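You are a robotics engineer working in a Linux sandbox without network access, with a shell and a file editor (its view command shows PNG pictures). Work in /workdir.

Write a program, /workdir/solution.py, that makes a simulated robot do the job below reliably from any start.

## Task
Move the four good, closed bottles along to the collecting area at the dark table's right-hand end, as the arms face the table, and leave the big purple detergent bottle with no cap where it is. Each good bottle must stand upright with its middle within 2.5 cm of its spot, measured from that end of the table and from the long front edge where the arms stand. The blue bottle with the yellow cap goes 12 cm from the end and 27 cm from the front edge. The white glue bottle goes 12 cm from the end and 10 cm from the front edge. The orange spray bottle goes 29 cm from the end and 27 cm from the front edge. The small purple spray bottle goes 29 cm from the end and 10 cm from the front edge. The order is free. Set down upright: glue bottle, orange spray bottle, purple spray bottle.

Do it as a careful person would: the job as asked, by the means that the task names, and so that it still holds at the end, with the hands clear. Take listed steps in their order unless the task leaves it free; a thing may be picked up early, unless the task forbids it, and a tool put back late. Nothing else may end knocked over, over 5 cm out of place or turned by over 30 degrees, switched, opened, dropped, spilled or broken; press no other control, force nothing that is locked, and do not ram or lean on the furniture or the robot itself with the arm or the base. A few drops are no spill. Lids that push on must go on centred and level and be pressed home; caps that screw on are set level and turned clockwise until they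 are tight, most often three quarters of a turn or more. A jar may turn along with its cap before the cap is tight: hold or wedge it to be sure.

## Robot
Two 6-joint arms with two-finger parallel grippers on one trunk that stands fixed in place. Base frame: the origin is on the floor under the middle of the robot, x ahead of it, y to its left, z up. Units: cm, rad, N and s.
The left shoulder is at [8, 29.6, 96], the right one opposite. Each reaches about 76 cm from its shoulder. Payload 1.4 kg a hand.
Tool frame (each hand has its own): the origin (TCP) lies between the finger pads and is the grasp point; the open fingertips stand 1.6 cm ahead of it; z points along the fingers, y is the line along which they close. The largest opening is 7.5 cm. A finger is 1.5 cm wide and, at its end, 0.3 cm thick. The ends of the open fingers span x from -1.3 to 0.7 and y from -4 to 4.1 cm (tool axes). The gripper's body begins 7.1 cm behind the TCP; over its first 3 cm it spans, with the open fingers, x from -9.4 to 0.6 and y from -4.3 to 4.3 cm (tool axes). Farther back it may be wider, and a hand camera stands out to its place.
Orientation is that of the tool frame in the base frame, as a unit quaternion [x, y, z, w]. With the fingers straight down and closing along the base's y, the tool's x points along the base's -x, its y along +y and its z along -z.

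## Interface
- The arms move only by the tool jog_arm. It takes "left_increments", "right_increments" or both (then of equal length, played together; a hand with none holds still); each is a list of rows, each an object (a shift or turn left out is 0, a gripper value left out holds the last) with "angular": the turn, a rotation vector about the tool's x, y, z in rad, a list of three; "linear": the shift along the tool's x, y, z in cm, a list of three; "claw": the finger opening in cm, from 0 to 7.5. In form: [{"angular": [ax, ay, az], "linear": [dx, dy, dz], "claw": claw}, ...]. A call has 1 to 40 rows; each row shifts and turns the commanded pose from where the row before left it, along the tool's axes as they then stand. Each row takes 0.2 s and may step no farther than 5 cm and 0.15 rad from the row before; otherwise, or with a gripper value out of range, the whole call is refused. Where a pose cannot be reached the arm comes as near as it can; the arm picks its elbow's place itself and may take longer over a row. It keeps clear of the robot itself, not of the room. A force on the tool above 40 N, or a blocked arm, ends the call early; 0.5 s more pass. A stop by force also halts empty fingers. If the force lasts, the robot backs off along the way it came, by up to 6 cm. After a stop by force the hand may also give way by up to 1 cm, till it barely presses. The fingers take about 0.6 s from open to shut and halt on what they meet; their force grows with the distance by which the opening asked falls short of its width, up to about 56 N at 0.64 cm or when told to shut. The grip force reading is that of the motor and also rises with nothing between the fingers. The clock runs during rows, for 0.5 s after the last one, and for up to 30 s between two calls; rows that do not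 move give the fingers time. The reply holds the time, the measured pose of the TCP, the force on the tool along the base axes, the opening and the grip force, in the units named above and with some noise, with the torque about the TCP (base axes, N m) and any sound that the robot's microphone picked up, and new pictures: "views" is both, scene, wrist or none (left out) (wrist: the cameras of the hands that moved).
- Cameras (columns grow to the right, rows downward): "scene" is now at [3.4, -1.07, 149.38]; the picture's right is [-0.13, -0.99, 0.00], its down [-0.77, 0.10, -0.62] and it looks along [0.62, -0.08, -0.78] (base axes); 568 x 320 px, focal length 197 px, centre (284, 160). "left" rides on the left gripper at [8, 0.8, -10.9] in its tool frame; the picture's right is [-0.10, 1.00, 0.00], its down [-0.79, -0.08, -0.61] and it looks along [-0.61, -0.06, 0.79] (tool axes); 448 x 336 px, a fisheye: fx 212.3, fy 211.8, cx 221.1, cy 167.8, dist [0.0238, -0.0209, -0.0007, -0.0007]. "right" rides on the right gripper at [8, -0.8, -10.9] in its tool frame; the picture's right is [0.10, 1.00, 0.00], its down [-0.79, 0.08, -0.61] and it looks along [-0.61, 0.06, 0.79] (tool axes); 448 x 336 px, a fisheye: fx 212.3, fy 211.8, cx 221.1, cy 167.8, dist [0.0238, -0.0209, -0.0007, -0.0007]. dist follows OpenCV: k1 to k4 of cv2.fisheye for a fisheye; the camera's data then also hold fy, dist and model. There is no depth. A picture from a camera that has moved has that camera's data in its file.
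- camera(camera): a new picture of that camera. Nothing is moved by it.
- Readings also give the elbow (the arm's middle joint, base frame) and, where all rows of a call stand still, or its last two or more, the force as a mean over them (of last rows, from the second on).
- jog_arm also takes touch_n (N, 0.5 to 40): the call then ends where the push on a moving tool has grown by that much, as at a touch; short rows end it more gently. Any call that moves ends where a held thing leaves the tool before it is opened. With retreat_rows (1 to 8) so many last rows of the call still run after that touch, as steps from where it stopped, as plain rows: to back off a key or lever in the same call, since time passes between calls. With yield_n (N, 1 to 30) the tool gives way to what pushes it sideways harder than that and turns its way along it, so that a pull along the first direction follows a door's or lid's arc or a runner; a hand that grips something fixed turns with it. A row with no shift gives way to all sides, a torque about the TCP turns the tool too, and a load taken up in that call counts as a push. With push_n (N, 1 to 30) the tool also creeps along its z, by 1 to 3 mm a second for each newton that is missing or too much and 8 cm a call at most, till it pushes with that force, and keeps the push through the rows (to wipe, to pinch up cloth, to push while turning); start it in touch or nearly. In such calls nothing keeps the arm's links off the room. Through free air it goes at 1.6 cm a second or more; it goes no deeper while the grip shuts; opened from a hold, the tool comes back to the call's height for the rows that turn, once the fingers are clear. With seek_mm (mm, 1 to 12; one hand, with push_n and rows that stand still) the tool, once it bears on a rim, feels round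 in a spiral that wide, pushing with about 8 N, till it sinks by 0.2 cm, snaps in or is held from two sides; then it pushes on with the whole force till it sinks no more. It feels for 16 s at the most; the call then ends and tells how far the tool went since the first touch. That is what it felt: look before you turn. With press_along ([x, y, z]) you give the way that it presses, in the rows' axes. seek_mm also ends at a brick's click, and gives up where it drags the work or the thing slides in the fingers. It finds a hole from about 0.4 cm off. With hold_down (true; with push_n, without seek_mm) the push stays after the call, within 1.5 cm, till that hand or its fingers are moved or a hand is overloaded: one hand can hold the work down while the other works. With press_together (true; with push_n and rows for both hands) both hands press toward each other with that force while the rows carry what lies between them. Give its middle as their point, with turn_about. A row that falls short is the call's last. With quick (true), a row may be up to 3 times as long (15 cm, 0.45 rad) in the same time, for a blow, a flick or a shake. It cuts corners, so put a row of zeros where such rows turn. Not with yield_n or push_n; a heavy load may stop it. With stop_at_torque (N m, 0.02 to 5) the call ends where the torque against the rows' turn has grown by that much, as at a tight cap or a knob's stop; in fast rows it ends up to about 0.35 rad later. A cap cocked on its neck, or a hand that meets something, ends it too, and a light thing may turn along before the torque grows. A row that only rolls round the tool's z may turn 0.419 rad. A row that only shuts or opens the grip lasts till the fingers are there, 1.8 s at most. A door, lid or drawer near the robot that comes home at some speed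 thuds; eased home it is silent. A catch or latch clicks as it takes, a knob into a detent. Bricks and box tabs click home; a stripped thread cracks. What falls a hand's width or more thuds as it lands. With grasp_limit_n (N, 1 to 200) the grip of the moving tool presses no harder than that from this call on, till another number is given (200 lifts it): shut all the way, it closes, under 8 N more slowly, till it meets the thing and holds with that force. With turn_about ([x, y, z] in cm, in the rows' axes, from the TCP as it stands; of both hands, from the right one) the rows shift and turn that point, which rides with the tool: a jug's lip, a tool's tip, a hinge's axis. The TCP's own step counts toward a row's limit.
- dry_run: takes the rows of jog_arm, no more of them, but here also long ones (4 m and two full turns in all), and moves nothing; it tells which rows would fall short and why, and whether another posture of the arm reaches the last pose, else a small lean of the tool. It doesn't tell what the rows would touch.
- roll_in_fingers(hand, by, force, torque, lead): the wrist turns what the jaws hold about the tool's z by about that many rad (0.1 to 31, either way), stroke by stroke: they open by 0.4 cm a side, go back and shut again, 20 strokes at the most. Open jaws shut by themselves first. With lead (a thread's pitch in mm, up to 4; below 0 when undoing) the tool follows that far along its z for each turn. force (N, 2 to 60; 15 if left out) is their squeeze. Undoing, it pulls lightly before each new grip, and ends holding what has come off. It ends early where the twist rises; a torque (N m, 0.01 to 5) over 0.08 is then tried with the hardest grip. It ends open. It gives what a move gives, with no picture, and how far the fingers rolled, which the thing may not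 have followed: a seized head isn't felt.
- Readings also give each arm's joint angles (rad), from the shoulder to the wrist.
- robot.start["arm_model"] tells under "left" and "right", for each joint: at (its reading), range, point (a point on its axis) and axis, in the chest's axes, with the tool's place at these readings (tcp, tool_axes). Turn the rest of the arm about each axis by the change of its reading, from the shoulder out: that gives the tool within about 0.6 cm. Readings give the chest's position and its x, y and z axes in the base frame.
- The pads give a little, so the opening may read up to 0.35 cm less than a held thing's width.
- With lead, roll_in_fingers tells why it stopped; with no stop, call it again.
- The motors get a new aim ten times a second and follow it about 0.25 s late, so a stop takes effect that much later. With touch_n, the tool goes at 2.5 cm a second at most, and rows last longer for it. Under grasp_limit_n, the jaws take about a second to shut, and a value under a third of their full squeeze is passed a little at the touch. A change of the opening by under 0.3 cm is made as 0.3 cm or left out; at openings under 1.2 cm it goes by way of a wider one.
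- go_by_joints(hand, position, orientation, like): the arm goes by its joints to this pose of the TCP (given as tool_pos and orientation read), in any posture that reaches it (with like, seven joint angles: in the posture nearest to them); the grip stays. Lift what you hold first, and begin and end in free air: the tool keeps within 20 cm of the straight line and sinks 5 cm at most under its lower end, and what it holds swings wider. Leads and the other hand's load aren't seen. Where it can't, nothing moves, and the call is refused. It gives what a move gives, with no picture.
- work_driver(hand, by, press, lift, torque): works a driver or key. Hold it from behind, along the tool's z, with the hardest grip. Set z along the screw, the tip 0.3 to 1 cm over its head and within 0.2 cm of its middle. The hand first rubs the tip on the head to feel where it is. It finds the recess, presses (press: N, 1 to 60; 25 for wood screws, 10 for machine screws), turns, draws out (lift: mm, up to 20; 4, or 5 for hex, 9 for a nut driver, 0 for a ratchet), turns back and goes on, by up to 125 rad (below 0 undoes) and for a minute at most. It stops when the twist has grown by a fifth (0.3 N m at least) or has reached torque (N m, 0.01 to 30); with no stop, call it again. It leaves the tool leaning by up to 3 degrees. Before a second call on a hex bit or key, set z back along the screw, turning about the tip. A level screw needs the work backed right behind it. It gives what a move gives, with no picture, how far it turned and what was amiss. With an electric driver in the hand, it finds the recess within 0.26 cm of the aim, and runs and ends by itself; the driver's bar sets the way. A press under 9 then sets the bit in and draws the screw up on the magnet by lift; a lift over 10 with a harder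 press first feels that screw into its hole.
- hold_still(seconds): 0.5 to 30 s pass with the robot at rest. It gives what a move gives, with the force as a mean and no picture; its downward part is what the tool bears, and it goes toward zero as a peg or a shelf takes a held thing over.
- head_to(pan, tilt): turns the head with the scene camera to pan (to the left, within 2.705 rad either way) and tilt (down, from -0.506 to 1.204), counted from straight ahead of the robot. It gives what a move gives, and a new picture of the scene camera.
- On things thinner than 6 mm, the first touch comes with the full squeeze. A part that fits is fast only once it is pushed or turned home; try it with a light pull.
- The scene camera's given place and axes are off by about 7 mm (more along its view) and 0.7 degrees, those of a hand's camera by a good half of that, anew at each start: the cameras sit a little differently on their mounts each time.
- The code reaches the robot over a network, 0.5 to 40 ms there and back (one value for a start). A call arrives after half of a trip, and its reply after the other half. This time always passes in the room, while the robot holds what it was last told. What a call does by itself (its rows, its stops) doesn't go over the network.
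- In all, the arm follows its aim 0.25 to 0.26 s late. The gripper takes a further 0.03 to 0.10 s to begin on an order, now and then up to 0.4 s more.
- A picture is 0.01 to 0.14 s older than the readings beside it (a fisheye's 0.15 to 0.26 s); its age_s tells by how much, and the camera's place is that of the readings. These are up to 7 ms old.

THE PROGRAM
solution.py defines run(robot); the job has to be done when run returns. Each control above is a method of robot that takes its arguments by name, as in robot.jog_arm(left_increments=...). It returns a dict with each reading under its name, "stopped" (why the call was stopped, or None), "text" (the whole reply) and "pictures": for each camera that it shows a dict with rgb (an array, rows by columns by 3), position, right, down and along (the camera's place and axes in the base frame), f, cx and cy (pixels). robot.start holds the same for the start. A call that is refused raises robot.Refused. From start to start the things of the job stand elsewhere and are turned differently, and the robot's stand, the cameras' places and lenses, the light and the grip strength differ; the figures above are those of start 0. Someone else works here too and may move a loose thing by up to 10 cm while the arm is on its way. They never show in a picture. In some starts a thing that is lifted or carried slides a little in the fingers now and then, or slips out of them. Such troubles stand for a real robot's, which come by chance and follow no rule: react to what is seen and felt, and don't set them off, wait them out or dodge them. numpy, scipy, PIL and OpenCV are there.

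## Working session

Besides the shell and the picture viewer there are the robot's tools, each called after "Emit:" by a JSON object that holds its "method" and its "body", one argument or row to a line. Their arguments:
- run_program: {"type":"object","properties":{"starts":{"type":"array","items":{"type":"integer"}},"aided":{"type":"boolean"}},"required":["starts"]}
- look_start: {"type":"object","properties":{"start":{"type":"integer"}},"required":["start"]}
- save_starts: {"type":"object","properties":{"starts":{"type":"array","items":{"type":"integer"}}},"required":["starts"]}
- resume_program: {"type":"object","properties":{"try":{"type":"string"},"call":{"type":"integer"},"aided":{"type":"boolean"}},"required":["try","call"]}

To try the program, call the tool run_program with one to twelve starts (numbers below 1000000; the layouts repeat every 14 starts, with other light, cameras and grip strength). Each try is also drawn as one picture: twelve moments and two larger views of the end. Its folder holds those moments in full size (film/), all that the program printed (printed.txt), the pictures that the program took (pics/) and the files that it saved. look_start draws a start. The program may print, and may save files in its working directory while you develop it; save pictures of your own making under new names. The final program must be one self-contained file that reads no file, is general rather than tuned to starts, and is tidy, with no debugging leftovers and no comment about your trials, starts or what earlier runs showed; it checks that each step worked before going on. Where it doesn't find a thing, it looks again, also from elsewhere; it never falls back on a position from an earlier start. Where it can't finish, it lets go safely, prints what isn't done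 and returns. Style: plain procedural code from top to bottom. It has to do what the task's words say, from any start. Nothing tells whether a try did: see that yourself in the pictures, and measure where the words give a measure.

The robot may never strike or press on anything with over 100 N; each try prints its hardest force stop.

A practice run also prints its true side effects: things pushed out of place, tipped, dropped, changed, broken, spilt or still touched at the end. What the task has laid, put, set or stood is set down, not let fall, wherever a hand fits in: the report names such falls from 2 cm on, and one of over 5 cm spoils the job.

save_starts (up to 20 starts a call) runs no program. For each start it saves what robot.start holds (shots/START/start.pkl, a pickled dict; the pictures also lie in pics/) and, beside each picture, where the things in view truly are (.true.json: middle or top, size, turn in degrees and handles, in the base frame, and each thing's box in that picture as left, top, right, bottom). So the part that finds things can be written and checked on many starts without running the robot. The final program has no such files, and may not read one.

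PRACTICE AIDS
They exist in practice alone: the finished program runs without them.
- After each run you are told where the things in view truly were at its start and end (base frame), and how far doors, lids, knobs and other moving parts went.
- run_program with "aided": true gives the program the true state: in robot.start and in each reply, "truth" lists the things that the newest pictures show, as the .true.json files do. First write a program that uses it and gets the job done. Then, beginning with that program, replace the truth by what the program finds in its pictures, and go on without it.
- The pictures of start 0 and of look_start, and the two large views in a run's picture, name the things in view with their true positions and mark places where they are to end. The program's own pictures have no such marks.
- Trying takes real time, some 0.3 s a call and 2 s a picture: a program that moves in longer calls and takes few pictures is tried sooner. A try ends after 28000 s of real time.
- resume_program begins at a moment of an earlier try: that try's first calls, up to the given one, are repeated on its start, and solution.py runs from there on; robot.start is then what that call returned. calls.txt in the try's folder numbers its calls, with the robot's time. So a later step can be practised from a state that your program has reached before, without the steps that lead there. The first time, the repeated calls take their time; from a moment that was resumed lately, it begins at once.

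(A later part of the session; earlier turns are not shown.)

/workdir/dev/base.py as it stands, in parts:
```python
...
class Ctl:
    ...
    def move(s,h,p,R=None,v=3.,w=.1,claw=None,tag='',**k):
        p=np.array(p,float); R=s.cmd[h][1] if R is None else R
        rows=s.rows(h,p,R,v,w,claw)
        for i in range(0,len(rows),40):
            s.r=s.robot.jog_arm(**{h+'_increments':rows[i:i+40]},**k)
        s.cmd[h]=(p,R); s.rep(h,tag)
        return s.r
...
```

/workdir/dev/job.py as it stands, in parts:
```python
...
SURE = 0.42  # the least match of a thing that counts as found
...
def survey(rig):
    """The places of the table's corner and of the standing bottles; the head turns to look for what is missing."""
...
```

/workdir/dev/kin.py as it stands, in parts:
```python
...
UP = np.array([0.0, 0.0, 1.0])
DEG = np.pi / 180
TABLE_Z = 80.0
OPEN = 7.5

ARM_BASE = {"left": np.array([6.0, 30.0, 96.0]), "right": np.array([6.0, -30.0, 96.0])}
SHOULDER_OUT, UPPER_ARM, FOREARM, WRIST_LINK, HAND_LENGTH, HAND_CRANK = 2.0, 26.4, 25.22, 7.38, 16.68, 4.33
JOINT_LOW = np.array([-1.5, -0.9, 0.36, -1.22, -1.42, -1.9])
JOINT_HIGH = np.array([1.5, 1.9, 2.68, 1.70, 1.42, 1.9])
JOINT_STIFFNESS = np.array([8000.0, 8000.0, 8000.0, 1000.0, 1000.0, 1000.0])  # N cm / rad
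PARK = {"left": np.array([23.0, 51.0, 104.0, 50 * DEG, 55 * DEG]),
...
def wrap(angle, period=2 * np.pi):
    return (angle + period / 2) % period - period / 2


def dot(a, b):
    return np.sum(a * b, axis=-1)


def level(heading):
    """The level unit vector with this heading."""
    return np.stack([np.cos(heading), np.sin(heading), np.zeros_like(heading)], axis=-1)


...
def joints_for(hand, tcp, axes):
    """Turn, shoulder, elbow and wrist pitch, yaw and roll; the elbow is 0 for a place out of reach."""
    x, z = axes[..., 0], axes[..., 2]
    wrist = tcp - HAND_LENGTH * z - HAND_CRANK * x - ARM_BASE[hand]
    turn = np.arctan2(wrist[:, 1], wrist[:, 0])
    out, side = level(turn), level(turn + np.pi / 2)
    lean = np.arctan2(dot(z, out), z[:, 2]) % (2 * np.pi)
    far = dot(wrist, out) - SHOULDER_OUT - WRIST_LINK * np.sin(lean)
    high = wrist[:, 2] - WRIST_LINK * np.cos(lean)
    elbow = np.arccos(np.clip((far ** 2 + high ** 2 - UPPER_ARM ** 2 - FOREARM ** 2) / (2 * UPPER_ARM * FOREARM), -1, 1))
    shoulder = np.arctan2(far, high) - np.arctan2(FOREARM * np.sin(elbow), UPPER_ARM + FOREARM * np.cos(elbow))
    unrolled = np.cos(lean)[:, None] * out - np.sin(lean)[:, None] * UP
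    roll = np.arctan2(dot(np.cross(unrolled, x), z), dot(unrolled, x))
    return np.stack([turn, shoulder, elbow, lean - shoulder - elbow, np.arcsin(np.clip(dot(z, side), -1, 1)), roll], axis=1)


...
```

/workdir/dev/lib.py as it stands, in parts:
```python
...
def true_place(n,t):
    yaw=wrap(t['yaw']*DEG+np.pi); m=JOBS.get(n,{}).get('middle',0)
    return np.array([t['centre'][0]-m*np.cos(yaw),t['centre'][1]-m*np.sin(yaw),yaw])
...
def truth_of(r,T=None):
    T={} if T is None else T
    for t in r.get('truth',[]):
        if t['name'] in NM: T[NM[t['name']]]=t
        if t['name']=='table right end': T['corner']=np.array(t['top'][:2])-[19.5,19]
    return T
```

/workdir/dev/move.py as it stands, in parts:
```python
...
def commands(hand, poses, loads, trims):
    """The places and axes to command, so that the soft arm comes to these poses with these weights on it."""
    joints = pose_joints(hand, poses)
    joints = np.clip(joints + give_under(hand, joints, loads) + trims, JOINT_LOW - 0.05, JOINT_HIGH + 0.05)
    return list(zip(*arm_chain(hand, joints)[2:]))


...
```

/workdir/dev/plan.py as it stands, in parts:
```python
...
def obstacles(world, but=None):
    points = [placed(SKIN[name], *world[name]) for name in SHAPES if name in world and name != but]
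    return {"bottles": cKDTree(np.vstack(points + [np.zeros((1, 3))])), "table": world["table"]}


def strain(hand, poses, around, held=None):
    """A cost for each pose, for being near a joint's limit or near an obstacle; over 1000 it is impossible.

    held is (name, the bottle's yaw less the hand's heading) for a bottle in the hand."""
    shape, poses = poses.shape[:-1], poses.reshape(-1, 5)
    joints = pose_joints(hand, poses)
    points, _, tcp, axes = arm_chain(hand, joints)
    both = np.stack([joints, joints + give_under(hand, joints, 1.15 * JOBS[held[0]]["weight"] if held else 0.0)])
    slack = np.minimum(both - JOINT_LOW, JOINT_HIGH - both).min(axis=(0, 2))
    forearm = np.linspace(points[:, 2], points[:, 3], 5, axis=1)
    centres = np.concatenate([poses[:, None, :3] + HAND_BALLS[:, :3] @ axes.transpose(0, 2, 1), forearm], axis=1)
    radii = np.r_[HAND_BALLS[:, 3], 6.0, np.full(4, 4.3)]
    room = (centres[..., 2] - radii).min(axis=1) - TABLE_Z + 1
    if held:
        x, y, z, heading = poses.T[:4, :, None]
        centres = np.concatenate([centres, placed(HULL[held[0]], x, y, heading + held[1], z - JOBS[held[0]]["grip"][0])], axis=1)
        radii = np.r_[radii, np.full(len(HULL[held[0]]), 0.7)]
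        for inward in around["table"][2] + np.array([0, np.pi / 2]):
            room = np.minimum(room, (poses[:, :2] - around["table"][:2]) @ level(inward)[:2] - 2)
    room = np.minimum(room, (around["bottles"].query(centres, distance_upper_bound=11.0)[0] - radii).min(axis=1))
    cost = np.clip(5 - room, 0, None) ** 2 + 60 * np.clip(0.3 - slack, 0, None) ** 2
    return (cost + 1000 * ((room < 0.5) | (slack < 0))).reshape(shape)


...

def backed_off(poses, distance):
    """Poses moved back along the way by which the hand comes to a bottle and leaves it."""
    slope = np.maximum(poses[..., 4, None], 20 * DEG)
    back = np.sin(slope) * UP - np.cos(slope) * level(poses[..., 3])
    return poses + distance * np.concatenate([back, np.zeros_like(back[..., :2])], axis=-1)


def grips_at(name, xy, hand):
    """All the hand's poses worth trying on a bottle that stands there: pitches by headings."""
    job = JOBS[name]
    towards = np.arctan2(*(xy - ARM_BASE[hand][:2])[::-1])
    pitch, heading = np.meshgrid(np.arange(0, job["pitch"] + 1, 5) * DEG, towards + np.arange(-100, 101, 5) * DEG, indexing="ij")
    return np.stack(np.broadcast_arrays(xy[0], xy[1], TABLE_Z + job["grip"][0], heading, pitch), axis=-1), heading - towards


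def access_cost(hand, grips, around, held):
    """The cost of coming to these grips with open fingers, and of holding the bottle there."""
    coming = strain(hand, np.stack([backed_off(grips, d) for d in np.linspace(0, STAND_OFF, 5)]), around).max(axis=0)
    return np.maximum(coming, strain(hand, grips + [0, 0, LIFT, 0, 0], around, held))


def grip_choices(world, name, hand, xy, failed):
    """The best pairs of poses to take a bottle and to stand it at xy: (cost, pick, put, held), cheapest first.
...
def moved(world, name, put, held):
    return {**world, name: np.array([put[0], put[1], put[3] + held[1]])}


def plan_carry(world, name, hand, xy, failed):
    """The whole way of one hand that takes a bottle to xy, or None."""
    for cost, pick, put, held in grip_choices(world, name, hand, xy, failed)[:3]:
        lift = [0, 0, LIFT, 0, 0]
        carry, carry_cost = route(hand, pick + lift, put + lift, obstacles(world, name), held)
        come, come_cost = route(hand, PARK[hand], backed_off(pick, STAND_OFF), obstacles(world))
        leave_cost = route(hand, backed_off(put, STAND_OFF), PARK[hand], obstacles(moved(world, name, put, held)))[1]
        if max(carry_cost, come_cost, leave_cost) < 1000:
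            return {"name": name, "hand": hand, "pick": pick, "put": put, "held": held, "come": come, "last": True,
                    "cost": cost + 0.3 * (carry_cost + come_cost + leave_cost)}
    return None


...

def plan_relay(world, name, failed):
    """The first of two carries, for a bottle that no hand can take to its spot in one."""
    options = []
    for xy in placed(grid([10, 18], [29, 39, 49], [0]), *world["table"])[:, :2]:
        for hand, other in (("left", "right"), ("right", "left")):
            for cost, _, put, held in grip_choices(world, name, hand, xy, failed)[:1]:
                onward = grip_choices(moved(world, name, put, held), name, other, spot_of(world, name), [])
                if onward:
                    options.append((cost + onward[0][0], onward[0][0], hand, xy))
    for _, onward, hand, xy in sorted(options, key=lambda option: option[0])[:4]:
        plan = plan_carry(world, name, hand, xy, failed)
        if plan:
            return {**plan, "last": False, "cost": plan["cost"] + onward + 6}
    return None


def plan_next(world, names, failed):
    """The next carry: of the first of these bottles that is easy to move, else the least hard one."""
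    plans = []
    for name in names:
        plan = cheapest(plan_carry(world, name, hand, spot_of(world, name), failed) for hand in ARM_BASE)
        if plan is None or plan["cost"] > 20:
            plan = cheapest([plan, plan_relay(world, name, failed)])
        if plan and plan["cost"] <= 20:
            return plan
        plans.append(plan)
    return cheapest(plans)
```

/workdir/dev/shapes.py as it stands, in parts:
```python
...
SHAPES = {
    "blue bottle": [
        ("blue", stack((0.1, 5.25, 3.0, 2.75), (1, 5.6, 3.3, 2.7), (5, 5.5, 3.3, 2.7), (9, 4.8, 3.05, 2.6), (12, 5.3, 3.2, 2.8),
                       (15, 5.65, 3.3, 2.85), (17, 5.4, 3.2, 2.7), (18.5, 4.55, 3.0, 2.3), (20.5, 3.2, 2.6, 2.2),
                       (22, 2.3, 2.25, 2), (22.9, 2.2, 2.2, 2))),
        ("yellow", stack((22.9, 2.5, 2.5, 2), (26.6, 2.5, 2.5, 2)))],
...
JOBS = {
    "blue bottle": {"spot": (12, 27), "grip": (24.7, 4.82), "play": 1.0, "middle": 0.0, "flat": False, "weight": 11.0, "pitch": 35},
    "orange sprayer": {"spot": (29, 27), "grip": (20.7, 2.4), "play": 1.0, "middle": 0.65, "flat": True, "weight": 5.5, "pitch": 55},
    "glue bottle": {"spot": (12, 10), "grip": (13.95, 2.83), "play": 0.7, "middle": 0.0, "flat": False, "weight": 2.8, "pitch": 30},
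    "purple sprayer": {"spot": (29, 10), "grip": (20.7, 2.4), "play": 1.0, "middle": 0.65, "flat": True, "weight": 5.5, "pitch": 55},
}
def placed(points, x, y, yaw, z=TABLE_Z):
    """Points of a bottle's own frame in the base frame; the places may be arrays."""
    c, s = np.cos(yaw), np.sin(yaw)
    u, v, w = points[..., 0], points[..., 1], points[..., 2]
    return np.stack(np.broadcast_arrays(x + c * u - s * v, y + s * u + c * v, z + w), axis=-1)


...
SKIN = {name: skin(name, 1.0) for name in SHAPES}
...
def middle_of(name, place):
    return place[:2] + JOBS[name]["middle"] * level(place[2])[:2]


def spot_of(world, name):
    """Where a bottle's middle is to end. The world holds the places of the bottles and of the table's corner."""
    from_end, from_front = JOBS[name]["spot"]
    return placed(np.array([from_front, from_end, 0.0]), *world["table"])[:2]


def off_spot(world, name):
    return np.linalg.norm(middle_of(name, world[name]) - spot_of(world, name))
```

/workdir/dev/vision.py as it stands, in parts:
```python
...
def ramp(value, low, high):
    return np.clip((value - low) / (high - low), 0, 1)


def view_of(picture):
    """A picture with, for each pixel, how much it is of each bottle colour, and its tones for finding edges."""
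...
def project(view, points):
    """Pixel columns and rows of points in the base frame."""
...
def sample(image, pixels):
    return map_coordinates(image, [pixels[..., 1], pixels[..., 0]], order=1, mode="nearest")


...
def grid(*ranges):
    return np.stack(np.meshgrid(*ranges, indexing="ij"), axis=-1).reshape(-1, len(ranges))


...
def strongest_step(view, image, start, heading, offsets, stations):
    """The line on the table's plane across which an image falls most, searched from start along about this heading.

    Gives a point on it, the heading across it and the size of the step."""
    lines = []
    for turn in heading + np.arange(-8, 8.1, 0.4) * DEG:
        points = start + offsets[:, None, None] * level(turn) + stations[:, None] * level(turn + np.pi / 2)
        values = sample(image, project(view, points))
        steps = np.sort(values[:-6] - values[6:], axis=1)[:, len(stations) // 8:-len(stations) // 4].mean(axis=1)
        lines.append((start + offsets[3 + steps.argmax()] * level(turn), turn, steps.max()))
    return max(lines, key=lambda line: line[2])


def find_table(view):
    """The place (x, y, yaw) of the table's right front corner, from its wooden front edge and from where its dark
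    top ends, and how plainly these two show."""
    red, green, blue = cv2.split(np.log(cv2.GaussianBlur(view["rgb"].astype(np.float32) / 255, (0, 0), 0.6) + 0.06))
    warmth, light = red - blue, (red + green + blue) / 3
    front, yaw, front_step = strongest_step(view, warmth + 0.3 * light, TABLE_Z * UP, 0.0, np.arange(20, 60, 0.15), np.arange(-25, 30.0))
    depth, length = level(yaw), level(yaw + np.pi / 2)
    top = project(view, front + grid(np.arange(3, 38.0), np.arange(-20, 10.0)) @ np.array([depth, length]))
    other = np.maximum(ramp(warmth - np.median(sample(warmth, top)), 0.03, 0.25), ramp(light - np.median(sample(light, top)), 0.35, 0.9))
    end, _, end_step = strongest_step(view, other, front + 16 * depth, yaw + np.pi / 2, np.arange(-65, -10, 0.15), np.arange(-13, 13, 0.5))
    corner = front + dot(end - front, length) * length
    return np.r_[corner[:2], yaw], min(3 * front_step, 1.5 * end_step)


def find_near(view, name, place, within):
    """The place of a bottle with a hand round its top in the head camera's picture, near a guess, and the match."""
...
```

View /workdir/pics/m.png

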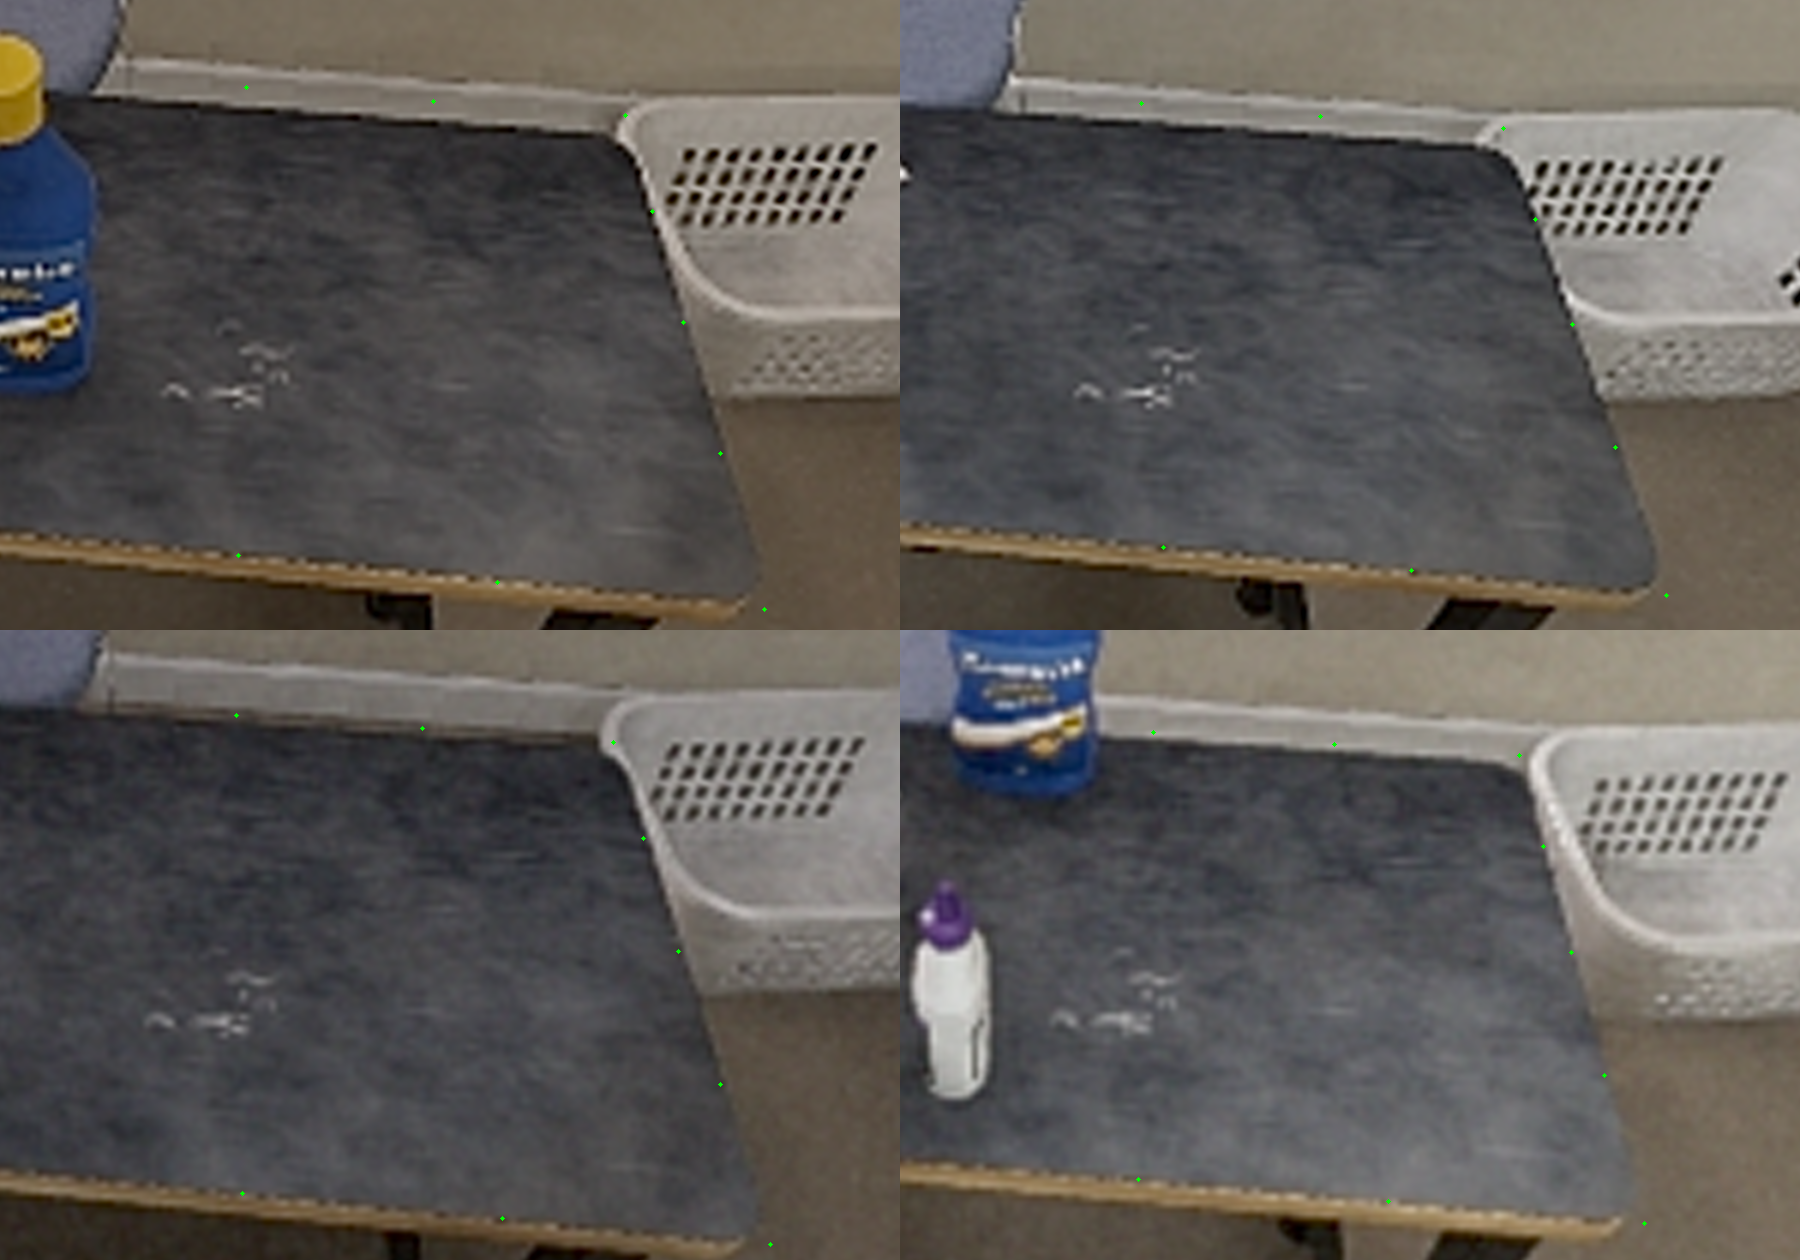

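```bash
cd /workdir && python3 - <<'E'
s=open('dev/vision.py').read()
a=s.index('def find_table(view):')
s=s[:a]+'''def find_table(view):
    """The table's right front corner (x, y, yaw) with the depth that the table seems to have, and how plainly they show.

    The front edge is wooden; at the end and at the back the dark top gives way to lighter or warmer things."""
    red, green, blue = cv2.split(np.log(cv2.GaussianBlur(view["rgb"].astype(np.float32) / 255, (0, 0), 0.6) + 0.06))
    warmth, light = red - blue, (red + green + blue) / 3
    front, yaw, front_step = strongest_step(view, warmth + 0.3 * light, TABLE_Z * UP, 0.0, np.arange(20, 60, 0.1), np.arange(-25, 30.0))
    depth, length = level(yaw), level(yaw + np.pi / 2)
    top = project(view, front + grid(np.arange(3, 38.0), np.arange(-20, 10.0)) @ np.array([depth, length]))
    other = np.maximum(ramp(warmth - np.median(sample(warmth, top)), 0.03, 0.25), ramp(light - np.median(sample(light, top)), 0.35, 0.9))
    end, _, end_step = strongest_step(view, other, front + 16 * depth, yaw + np.pi / 2, np.arange(-65, -10, 0.1), np.arange(-13, 13, 0.5))
    corner = front + (dot(end - front, length) - 0.0) * length
    back, _, back_step = strongest_step(view, light, corner + 18 * length, yaw + np.pi, np.arange(-44, -34, 0.1), np.arange(-13, 13, 0.5))
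    return np.r_[corner[:2], yaw, dot(back - corner, depth)], min(3 * front_step, 1.5 * end_step, 2 * back_step)
'''
s=s.replace("values[:-6] - values[6:]","values[:-10] - values[10:]").replace("offsets[3 + steps.argmax()]","offsets[5 + steps.argmax()]").replace("np.arange(-8, 8.1, 0.4) * DEG","np.arange(-6, 6.1, 0.2) * DEG")
open('dev/vision.py','w').write(s)
E
cat > dev/t7.py <<'E'
exec(open('/workdir/dev/lib.py').read())
np.set_printoptions(precision=1)
R=[]
for run in sorted(glob.glob('runs/*/log.pkl')):
    L=pickle.load(open(run,'rb'))
    S=[e for e in L if isinstance(e,dict) and e.get('tag')=='seen']
    if not S or 'corner' not in S[0]['T']: continue
    t0=time.time(); tb,m=find_table(view_of(S[0]['pic'])); dt=time.time()-t0
    last={e['name']:e for e in S if e['match']>SURE}
    s=f"{run[5:16]} m{m:.2f} {tb[:2]-S[0]['T']['corner']} yaw{tb[2]/DEG:.1f} D{tb[3]:.1f}"
    for n in JOBS:
        e=last[n]; tru=np.array(e['T'][n]['centre'][:2])-e['T']['corner']
        if np.linalg.norm(tru-JOBS[n]['spot'][::-1])>5: continue
        seen=np.r_[middle_of(n,e['place'])-tb[:2],0]@Rotation.from_rotvec(tb[2]*UP).as_matrix()
        R.append([*tru,*(seen[:2]-tru),tb[3]]); s+=f" {n[:2]}{seen[:2]-tru}"
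    print(s,f'{dt:.1f}s')
R=np.array(R); np.set_printoptions(precision=3)
for k in (2,3):
    A=np.c_[np.ones(len(R)),R[:,k-2]/39*(R[:,4]-39)]; c=np.linalg.lstsq(A,R[:,k],rcond=None)[0]; print(k,c,R[:,k].std(),(R[:,k]-A@c).std())
for f in sorted(glob.glob('runs/007*/survey.pkl')):
    L=pickle.load(open(f,'rb')); T={}
    for r in L: truth_of(r,T)
    print(f[9:16],[ (lambda tb,m:f"m{m:.2f} {tb[:2]-T['corner']} {tb[2]/DEG:.1f} D{tb[3]:.1f}")(*find_table(view_of(r['pictures']['scene']))) for r in L])
E
python3 dev/t7.py
```

```text
008_start1/ m0.81 [ 0.2 -0.9] yaw-0.8 D39.8 bl[ 0.5 -0.4] or[0.5 0.1] gl[ 0.4 -0.5] pu[0.  0.1] 0.2s
008_start33 m1.09 [-0.7  1.6] yaw-1.0 D39.1 bl[-0.1 -0.5] or[ 0.2 -0.7] gl[ 0.3 -0.8] pu[ 0.1 -0.9] 0.2s
009_start42 m0.88 [0.1 1.6] yaw-0.2 D37.9 bl[-0.8 -0.2] or[-1.  -0.3] gl[-0.  -0.5] pu[-0.1 -0.6] 0.2s
009_start44 m0.96 [-1.2  2.6] yaw-0.2 D37.6 bl[-1.  -0.6] or[-1.1 -0.9] gl[-0.1 -0.9] pu[-0.3 -1.2] 0.2s
009_start46 m0.72 [1.3 0.4] yaw-0.2 D40.8 bl[ 0.3 -0.4] or[-0.2  0.1] gl[ 0.1 -0.4] pu[ 0.  -0.1] 0.2s
009_start48 m1.02 [-0.8 -1.5] yaw-0.6 D39.8 bl[ 0.8 -0.2] or[0.7 0.2] gl[ 0.7 -0.3] pu[-0.   0.2] 0.2s
009_start50 m1.00 [-1.   1.1] yaw0.0 D38.1 bl[-0.3 -0.1] or[-0.5 -0. ] gl[ 0.3 -0.7] pu[ 0.2 -0.4] 0.2s
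009_start55 m1.03 [0.7 0.7] yaw0.4 D39.1 bl[ 0.3 -0.4] gl[ 0.2 -0.7] pu[ 0.  -0.2] 0.2s
2 [0.012 0.631] 0.4767811149832241 0.3315316562022316
3 [-0.385  0.337] 0.3468858288490666 0.280088709168458
start28 ['m0.76 [-0.144  0.397] -0.6 D38.3', 'm0.74 [0.002 0.136] -0.4 D38.2']
start31 ['m1.00 [ 2.906 -0.552] 0.6 D39.5', 'm0.88 [ 2.646 -0.803] 0.8 D39.4']
start32 ['m0.77 [2.431 0.433] 0.2 D38.9', 'm0.96 [ 2.066 -0.043] 0.4 D39.0']
start33 ['m1.06 [-0.63   1.613] -1.0 D38.9', 'm0.97 [-0.359  1.389] -1.2 D38.6']
start34 ['m0.95 [-0.612  0.888] -0.2 D38.1', 'm1.15 [-0.712  0.887] -0.2 D38.6']
start35 ['m1.00 [0.994 0.565] 0.6 D39.4', 'm0.96 [0.992 0.765] 0.6 D38.5']
start36 ['m0.93 [-0.824 -1.935] -0.8 D39.0', 'm0.84 [-0.869 -1.997] -0.6 D39.0']
start37 ['m0.96 [-0.134 -0.535] -0.2 D39.1', 'm0.85 [ 0.2   -0.498] 0.0 D39.1']
start38 ['m1.10 [0.268 0.063] -0.2 D39.0', 'm1.01 [ 0.367 -0.036] -0.2 D39.1']
start39 ['m0.97 [0.405 0.089] -0.6 D39.2', 'm0.87 [ 0.6   -0.411] -0.6 D39.4']
start40 ['m0.76 [-0.361  0.564] -0.4 D40.2', 'm0.87 [-0.261  0.564] -0.4 D39.0']
```

```bash
cd /workdir && sed -i 's/strongest_step(view, light, corner + 18/strongest_step(view, other, corner + 18/; s/length) - 0.0) \* length/length) - 0.4) * length/' dev/vision.py && python3 dev/t7.py
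```

```text
008_start1/ m0.97 [ 0.2 -1.3] yaw-0.8 D38.8 bl[ 0.5 -0. ] or[0.5 0.5] gl[ 0.4 -0.1] pu[0.  0.5] 0.2s
008_start33 m1.09 [-0.7  1.2] yaw-1.0 D38.1 bl[-0.1 -0.1] or[ 0.2 -0.3] gl[ 0.3 -0.4] pu[ 0.1 -0.5] 0.2s
009_start42 m0.77 [0.1 1.2] yaw-0.2 D37.5 bl[-0.8  0.2] or[-1.   0.1] gl[-0.  -0.1] pu[-0.1 -0.2] 0.2s
009_start44 m0.88 [-1.2  2.2] yaw-0.2 D36.8 bl[-1.  -0.2] or[-1.1 -0.5] gl[-0.1 -0.5] pu[-0.3 -0.8] 0.2s
009_start46 m1.00 [ 1.3 -0. ] yaw-0.2 D38.9 bl[0.3 0. ] or[-0.2  0.5] gl[0.1 0. ] pu[0.  0.3] 0.2s
009_start48 m1.14 [-0.8 -1.9] yaw-0.6 D38.7 bl[0.8 0.2] or[0.7 0.6] gl[0.7 0.1] pu[-0.   0.6] 0.2s
009_start50 m0.88 [-1.   0.7] yaw0.0 D37.8 bl[-0.3  0.3] or[-0.5  0.4] gl[ 0.3 -0.3] pu[ 0.2 -0. ] 0.2s
009_start55 m0.71 [0.7 0.3] yaw0.4 D38.5 bl[ 0.3 -0. ] gl[ 0.2 -0.3] pu[0.  0.2] 0.2s
2 [0.401 0.937] 0.4767811149832234 0.2647140283230143
3 [0.21  0.413] 0.3468858288490647 0.2905250160298706
start28 ['m0.75 [-0.148 -0.003] -0.6 D37.5', 'm0.72 [-0.001 -0.264] -0.4 D37.4']
start31 ['m0.74 [ 2.91  -0.952] 0.6 D39.4', 'm0.73 [ 2.651 -1.203] 0.8 D39.0']
start32 ['m1.02 [2.433 0.033] 0.2 D38.3', 'm0.96 [ 2.069 -0.443] 0.4 D38.3']
start33 ['m1.06 [-0.637  1.213] -1.0 D38.0', 'm0.84 [-0.368  0.99 ] -1.2 D38.1']
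start34 ['m1.24 [-0.613  0.488] -0.2 D37.7', 'm1.15 [-0.713  0.487] -0.2 D37.8']
start35 ['m1.07 [0.998 0.165] 0.6 D38.4', 'm0.84 [0.996 0.365] 0.6 D38.1']
start36 ['m0.85 [-0.829 -2.335] -0.8 D38.4', 'm0.80 [-0.873 -2.397] -0.6 D38.4']
start37 ['m0.72 [-0.136 -0.935] -0.2 D38.7', 'm0.68 [ 0.2   -0.898] 0.0 D38.6']
start38 ['m0.89 [ 0.266 -0.337] -0.2 D38.6', 'm0.88 [ 0.366 -0.436] -0.2 D38.7']
start39 ['m0.68 [ 0.401 -0.311] -0.6 D38.7', 'm0.69 [ 0.596 -0.811] -0.6 D38.9']
start40 ['m0.95 [-0.363  0.164] -0.4 D38.1', 'm0.87 [-0.263  0.164] -0.4 D38.2']
```

```bash
cd /workdir && cat > dev/t8.py <<'E'
exec(open('/workdir/dev/lib.py').read())
np.set_printoptions(precision=1)
R=[]
for run in sorted(glob.glob('runs/00[89]*/log.pkl')):
    L=pickle.load(open(run,'rb')); first=False
    for e in L:
        if e['tag']=='plan': P=e['plan']; W=e['world']; first=True; T0=e['T']
        if e['tag']=='near' and first:
            first=False; n=e['name']; t=e['T'][n]
            if np.linalg.norm(P['pick'][:2]-P['put'][:2])<10: continue
            goal=e['T']['corner']+JOBS[n]['spot'][::-1]
            err=np.array(t['centre'][:2])-goal
            d=np.array(e['now'][e['hand']+'_tool_pos'][:2])-e['arm']['pose'][:2]
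            R.append([*e['shift'][:2],*(err-0.5*e['shift'][:2]-d)])
            print(run[8:16],n[:2],e['hand'][0],'shift',e['shift'][:2],'err',err,'read-want',d,'scene err at goal',spot_of({'table':W['table'][:3]},n)-goal,'tilt',t['tilt'])
R=np.array(R)
for f in (0,.25,.5,.75,1): print(f,(R[:,2:]+f*R[:,:2]).mean(0),np.sqrt(((R[:,2:]+f*R[:,:2])**2).mean(0)))
E
python3 dev/t8.py
```

```text
Traceback (most recent call last):
  File "/workdir/dev/t8.py", line 7, in <module>
    if e['tag']=='plan': P=e['plan']; W=e['world']; first=True; T0=e['T']
                                        ~^^^^^^^^^
KeyError: 'world'
```

```bash
cd /workdir && sed -i "s/runs\/00\[89\]\*/runs\/009*/" dev/t8.py && python3 dev/t8.py
```

```text
_start42 bl r shift [0.4 0.3] err [0.4 2.1] read-want [-0.   0.3] scene err at goal [0.2 1.6] tilt 1
_start42 gl r shift [-0.3  0.3] err [0.6 1.7] read-want [0.6 0.1] scene err at goal [0.2 1.6] tilt 1
_start42 pu r shift [-0.9  0.5] err [0.3 2.1] read-want [0.2 0.5] scene err at goal [0.2 1.6] tilt 2
_start42 or l shift [1.2 0.3] err [-0.3  2.5] read-want [0.3 0.4] scene err at goal [0.2 1.6] tilt 3
_start44 bl r shift [ 2.2 -0.7] err [-0.9  2. ] read-want [ 0.  -0.1] scene err at goal [-1.3  2.4] tilt 1
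_start44 pu r shift [ 1.3 -0.3] err [-0.2  3.4] read-want [1. 1.] scene err at goal [-1.2  2.5] tilt 1
_start44 or l shift [2.  0.5] err [1.  3.2] read-want [0.6 0.3] scene err at goal [-1.2  2.6] tilt 4
_start46 bl r shift [0.4 1.6] err [-0.5  1.9] read-want [0.2 0.3] scene err at goal [1.4 0.3] tilt 3
_start46 gl r shift [0.5 0. ] err [0.4 0.4] read-want [0.5 0.2] scene err at goal [1.4 0.3] tilt 2
_start46 pu l shift [-1.9 -0.3] err [0.6 0.7] read-want [-0.2  0. ] scene err at goal [1.4 0.3] tilt 4
_start46 or l shift [-1.5  0.3] err [0.9 1. ] read-want [0.2 0. ] scene err at goal [1.4 0.3] tilt 3
_start48 bl r shift [1.6 2.2] err [-0.7  0. ] read-want [0.5 0.5] scene err at goal [-0.5 -1.8] tilt 2
_start48 or r shift [0.5 3. ] err [-0.8 -0.3] read-want [0.9 0.5] scene err at goal [-0.4 -1.8] tilt 4
_start48 gl r shift [0.9 2.8] err [-1.   0.7] read-want [0.4 0.6] scene err at goal [-0.5 -1.7] tilt 2
_start48 pu r shift [0.7 2.9] err [-1.5  0. ] read-want [0.3 0.5] scene err at goal [-0.4 -1.7] tilt 2
_start50 bl r shift [1.1 0.3] err [0.8 1.3] read-want [ 0.7 -0. ] scene err at goal [-1.   1.1] tilt 3
_start50 gl r shift [-0.3  0.6] err [-0.4  1.6] read-want [0.6 0.1] scene err at goal [-1.   1.1] tilt 1
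_start50 pu l shift [1.8 0.4] err [-0.8  1.6] read-want [-0.4  0.2] scene err at goal [-1.   1.1] tilt 2
_start50 or l shift [2.5 0.7] err [-0.2  2.5] read-want [0.1 0.1] scene err at goal [-1.   1.1] tilt 2
_start55 bl r shift [ 0.9 -0.8] err [0.4 1.1] read-want [0.  0.2] scene err at goal [0.6 0.9] tilt 1
_start55 gl r shift [ 0.5 -1. ] err [0.6 0.6] read-want [0.5 0.1] scene err at goal [0.6 0.7] tilt 2
_start55 pu r shift [ 0.8 -0.5] err [0.7 1.9] read-want [0.4 0.7] scene err at goal [0.5 0.7] tilt 3
0 [-0.7  0.9] [1.3 1.6]
0.25 [-0.5  1. ] [1.  1.5]
0.5 [-0.4  1.2] [0.8 1.5]
0.75 [-0.2  1.3] [0.7 1.6]
1 [-0.   1.5] [0.7 1.7]
```

```bash
cd /workdir && cp -r dev dev_v1 && python3 - <<'E'
import re
def sub(f,a,b,n=1):
    s=open(f).read(); assert s.count(a)>=1,(f,a); open(f,'w').write(s.replace(a,b) if n==0 else s.replace(a,b,n))
k='dev/kin.py'
sub(k,'''JOINT_LOW = np.array([-1.5, -0.9, 0.36, -1.22, -1.42, -1.9])
JOINT_HIGH = np.array([1.5, 1.9, 2.68, 1.70, 1.42, 1.9])
''','''FULL_STRETCH = 50.8  # from the shoulder to the wrist, with the elbow still a little bent
JOINT_LOW = np.array([-1.5, -1.0, 0.1, -1.28, -1.51, -2.0])
JOINT_HIGH = np.array([1.5, 2.0, 2.76, 1.76, 1.51, 2.0])
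''')
sub(k,'"""Turn, shoulder, elbow and wrist pitch, yaw and roll; the elbow is 0 for a place out of reach."""','"""Turn, shoulder, elbow and wrist pitch, yaw and roll. Of a place out of reach, the height is kept."""')
sub(k,'''    far = dot(wrist, out) - SHOULDER_OUT - WRIST_LINK * np.sin(lean)
    high = wrist[:, 2] - WRIST_LINK * np.cos(lean)
''','''    high = wrist[:, 2] - WRIST_LINK * np.cos(lean)
    far = np.minimum(dot(wrist, out) - SHOULDER_OUT - WRIST_LINK * np.sin(lean), np.sqrt(np.abs(FULL_STRETCH ** 2 - high ** 2)))
''')
sub(k,"TABLE_Z = 80.0\n","TABLE_Z = 80.0\nTABLE_DEPTH = 38.4  # of the dark top; the depth that it seems to have gives the scale for the spots\n")
sub('dev/shapes.py','''    return placed(np.array([from_front, from_end, 0.0]), *world["table"])[:2]''','''    return placed(np.array([from_front * world["table"][3] / TABLE_DEPTH, from_end, 0.0]), *world["table"][:3])[:2]''')
sub('dev/move.py',"JOINT_LOW - 0.05, JOINT_HIGH + 0.05","JOINT_LOW, JOINT_HIGH")
p='dev/plan.py'
sub(p,".min(axis=(0, 2))\n",".min(axis=(0, 2)) - 0.07\n    bent = joints[:, 2] - 0.42\n")
sub(p,'''60 * np.clip(0.3 - slack, 0, None) ** 2
    return (cost + 1000 * ((room < 0.5) | (slack < 0))).reshape(shape)''','''60 * np.clip(0.3 - slack, 0, None) ** 2 + 50 * np.clip(0.45 - bent, 0, None) ** 2
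    return (cost + 1000 * ((room < 0.5) | (slack < 0) | (bent < 0))).reshape(shape)''')
s=open(p).read()
a=s.index('def backed_off'); b=s.index('def grips_at')
s=s[:a]+'''def backed_off(hand, poses, distance):
    """Poses moved back along the way by which the hand comes to a bottle and leaves it.

    That way rises, and it curves round the bottle where the wrist would else have to bend too far."""
    heading, pitch = poses[..., 3], poses[..., 4]
    wrist = poses[..., :3] - ((distance + HAND_LENGTH) * np.cos(pitch))[..., None] * level(heading) - ARM_BASE[hand]
    bend = wrap(heading - np.arctan2(wrist[..., 1], wrist[..., 0]))
    heading = heading - 0.7 * ramp(distance, 0, 5) * (bend - np.clip(bend, -1.3, 1.3))
    slope = np.maximum(pitch, 20 * DEG)[..., None]
    tcp = poses[..., :3] + distance * (np.sin(slope) * UP - np.cos(slope) * level(heading))
    return np.concatenate([tcp, heading[..., None], pitch[..., None]], axis=-1)


'''+s[b:]
s=s.replace("backed_off(grips,","backed_off(hand, grips,").replace("backed_off(pick,","backed_off(hand, pick,").replace("backed_off(put,","backed_off(hand, put,")
a=s.index('def plan_relay'); b=s.index('def plan_next')
s=s[:a]+'''def plan_relay(world, name, failed):
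    """The first of two carries, for a bottle that no hand can well take to its spot in one."""
    options = []
    for xy in placed(grid([10, 18], [29, 39, 49], [0]), *world["table"][:3])[:, :2]:
        for hand in ARM_BASE:
            for cost, _, put, held in grip_choices(world, name, hand, xy, failed)[:1]:
                for other in ARM_BASE:
                    for onward in grip_choices(moved(world, name, put, held), name, other, spot_of(world, name), [])[:1]:
                        options.append((cost + onward[0], hand, other, xy))
    for _, hand, other, xy in sorted(options, key=lambda option: option[0])[:4]:
        plan = plan_carry(world, name, hand, xy, failed)
        onward = plan and plan_carry(moved(world, name, plan["put"], plan["held"]), name, other, spot_of(world, name), [])
        if onward:
            return {**plan, "last": False, "cost": plan["cost"] + onward["cost"] + 4}
    return None


'''+s[b:]
open(p,'w').write(s)
E
cat > dev/simplan.py <<'E'
exec(open('/workdir/dev/lib.py').read())
def layout(s):
    T={}
    for c in ['scene','left','right']: truth_of({'truth':json.load(open(f'/workdir/shots/{s}/pics/000_{c}.true.json'))['things']},T)
    return {**{n:true_place(n,T[n]) for n in SHAPES},'table':np.r_[T['corner'],0,TABLE_DEPTH]}
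def noisy(s):
    w=layout(s%14)
    if s<14: return w,''
    rng=np.random.default_rng(s); d=rng.normal(size=2)*[1.3,1.3]+[.3,.2]; t=f"d{d.round(1)}"
    w={n:p+np.r_[d,np.zeros(len(p)-2)]+(0 if n=='table' else rng.normal(size=3)*[.4,.4,.05]) for n,p in w.items()}
    if s>=1000:
        for _ in range(200):
            n=list(SHAPES)[rng.integers(4)]; a=rng.uniform(0,6.28); m=rng.uniform(4,10)*level(np.array(a)); p=w[n]+m
            if 5<p[0]-w['table'][0]<34 and obstacles(w,n)['bottles'].query(placed(SKIN[n],*p))[0].min()>2: w[n]=p; t+=f" {n[:2]}{m[:2].round(0)}"; break
    return w,t
if __name__=='__main__':
  for s in map(int,sys.argv[1:]):
    w,t=noisy(s); t0=time.time(); out=[]
    for it in range(10):
        names=[n for n in JOBS if off_spot(w,n)>1]
        if not names: break
        p=plan_next(w,names,[])
        if not p: out.append('STUCK '+','.join(n[:2] for n in names)); break
        out.append(f"{p['name'][:2]}/{p['hand'][0]} p{p['pick'][4]/DEG:.0f} h{p['pick'][3]/DEG:.0f}>{p['put'][3]/DEG:.0f}"+('' if p['last'] else f"@{(p['put'][:2]-w['table'][:2]).round(0)}")+f" c{p['cost']:.0f}")
        w=moved(w,p['name'],p['put'],p['held'])
    print(s,f'L{s%14}',t,' | '.join(out),f'{time.time()-t0:.0f}s',flush=True)
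E
export OMP_NUM_THREADS=1 OPENBLAS_NUM_THREADS=1; seq 0 13 | xargs -P2 -n7 python3 dev/simplan.py | sort -n
```

```text
0 L0  bl/r p5 h41>-1 c2 | gl/r p25 h50>-1 c2 | pu/l p30 h73>-46 c10 | or/l p0 h69>-41 c22 9s
1 L1  bl/r p0 h49>4 c3 | or/l p15 h75>-35 c9 | gl/r p15 h58>-24 c2 | pu/l p25 h82>-46 c4 2s
2 L2  bl/r p15 h40>4 c2 | gl/r p25 h55>5 c2 | pu/l p25 h73>-42 c10 | or/l p10 h68>-43 c18 7s
3 L3  bl/r p0 h38>4 c3 | or/l p10 h76>-33 c17 | gl/r p25 h48>5 c2 | pu/l p25 h81>-42 c4 2s
4 L4  bl/r p0 h80>4 c7 | gl/r p25 h51>-14 c2 | pu/l p40 h80>-46 c19 | or/l p15 h78>-50 c9 6s
5 L5  bl/r p0 h29>4 c3 | or/r p0 h80>21 c4 | gl/r p25 h45>-14 c2 | pu/r p20 h88>24 c2 3s
6 L6  bl/r p15 h34>9 c2 | or/r p5 h91>25 c13 | gl/r p25 h75>28 c3 | pu/r p25 h88>34 c2 3s
7 L7  bl/r p5 h51>4 c4 | or/l p20 h79>-35 c7 | gl/r p20 h58>-19 c2 | pu/l p25 h83>-46 c3 2s
8 L8  bl/r p10 h41>-1 c2 | gl/r p25 h49>-1 c2 | pu/l p25 h81>-46 c11 | or/l p0 h68>-41 c20 7s
9 L9  bl/r p0 h28>4 c3 | gl/r p25 h50>5 c2 | pu/l p25 h77>-42 c11 | or/l p10 h66>-43 c19 7s
10 L10  bl/r p0 h36>4 c2 | gl/r p10 h80>-25 c2 | pu/l p20 h73>-42 c13 | or/l p10 h70>-43 c16 6s
11 L11  bl/r p0 h61>4 c17 | gl/r p25 h46>5 c2 | pu/l p25 h74>-42 c6 | or/l p10 h76>-43 c13 6s
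12 L12  bl/r p20 h39>4 c2 | gl/r p25 h45>-14 c2 | pu/r p0 h81>-1 c10 | or/l p15 h76>-65 c12 7s
13 L13  bl/l p0 h-14>-38@[10. 29.] c9 | bl/r p15 h31>9 c1 | gl/r p25 h44>12 c1 | pu/r p0 h86>26 c3 | or/l p0 h59>-70 c29 9s
```

```bash
cd /workdir && export OMP_NUM_THREADS=1 OPENBLAS_NUM_THREADS=1; (seq 14 69; seq 1000 1069) | xargs -P2 -n7 python3 dev/simplan.py | sort -n > /tmp/cov.txt; grep -c . /tmp/cov.txt; grep -E 'STUCK|c[3-9][0-9]' /tmp/cov.txt | cut -c1-230
```

```text
126
14 L0 d[ 1.2 -1.1] bl/r p5 h40>-2 c2 | gl/r p25 h48>-3 c2 | pu/l p25 h72>-46 c17 | or/l p0 h68>-26@[17. 49.] c39 | or/r p5 h-21>-41 c11 8s
42 L0 d[ 0.7 -1.2] bl/r p0 h40>-2 c2 | gl/r p25 h49>-3 c2 | pu/l p25 h72>-46 c13 | or/l p0 h68>-37 c32 10s
55 L13 d[ 1.4 -3.7] bl/l p0 h-11>-40@[10. 29.] c17 | bl/r p15 h27>5 c1 | gl/r p20 h41>-3 c1 | pu/r p5 h87>27 c2 | or/l p0 h57>-62 c37 7s
69 L13 d[1.2 0.6] bl/l p0 h-18>-37@[10. 29.] c13 | bl/r p15 h31>9 c1 | gl/r p20 h44>22 c1 | pu/r p0 h85>31 c4 | or/l p0 h60>-64 c30 9s
1007 L13 d[-1.1 -1.5] or[ 3. -5.] bl/l p0 h5>-35@[10. 29.] c11 | bl/r p15 h30>7 c1 | gl/r p25 h43>10 c1 | pu/r p0 h90>15 c3 | or/l p5 h53>-66 c33 13s
1047 L11 d[-0.   0.6] or[-4. -5.] bl/r p0 h61>4 c20 | gl/r p25 h47>6 c2 | pu/l p20 h70>-42 c30 | or/l p15 h72>-33 c17 5s
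1049 L13 d[ 0.5 -0.6] or[-2. -4.] bl/l p0 h-14>-38@[10. 29.] c10 | bl/r p15 h30>8 c1 | gl/r p25 h43>11 c1 | pu/r p5 h85>30 c3 | or/r p0 h57>31@[17. 49.] c50 | or/l p0 h24>-65 c8 14s
1050 L0 d[3.5 0.8] gl[ 2. -4.] bl/r p0 h50>-0 c8 | gl/r p20 h45>-0 c2 | pu/l p25 h75>-43 c9 | or/l p0 h69>-26@[ 9. 49.] c35 | or/r p5 h-21>-35 c16 8s
1052 L2 d[ 0.5 -0.4] or[-5. -7.] bl/r p15 h39>3 c2 | gl/r p25 h50>5 c2 | pu/l p20 h71>-42 c33 | or/l p20 h59>-21@[17. 49.] c26 | or/l p0 h-21>-48 c3 17s
```

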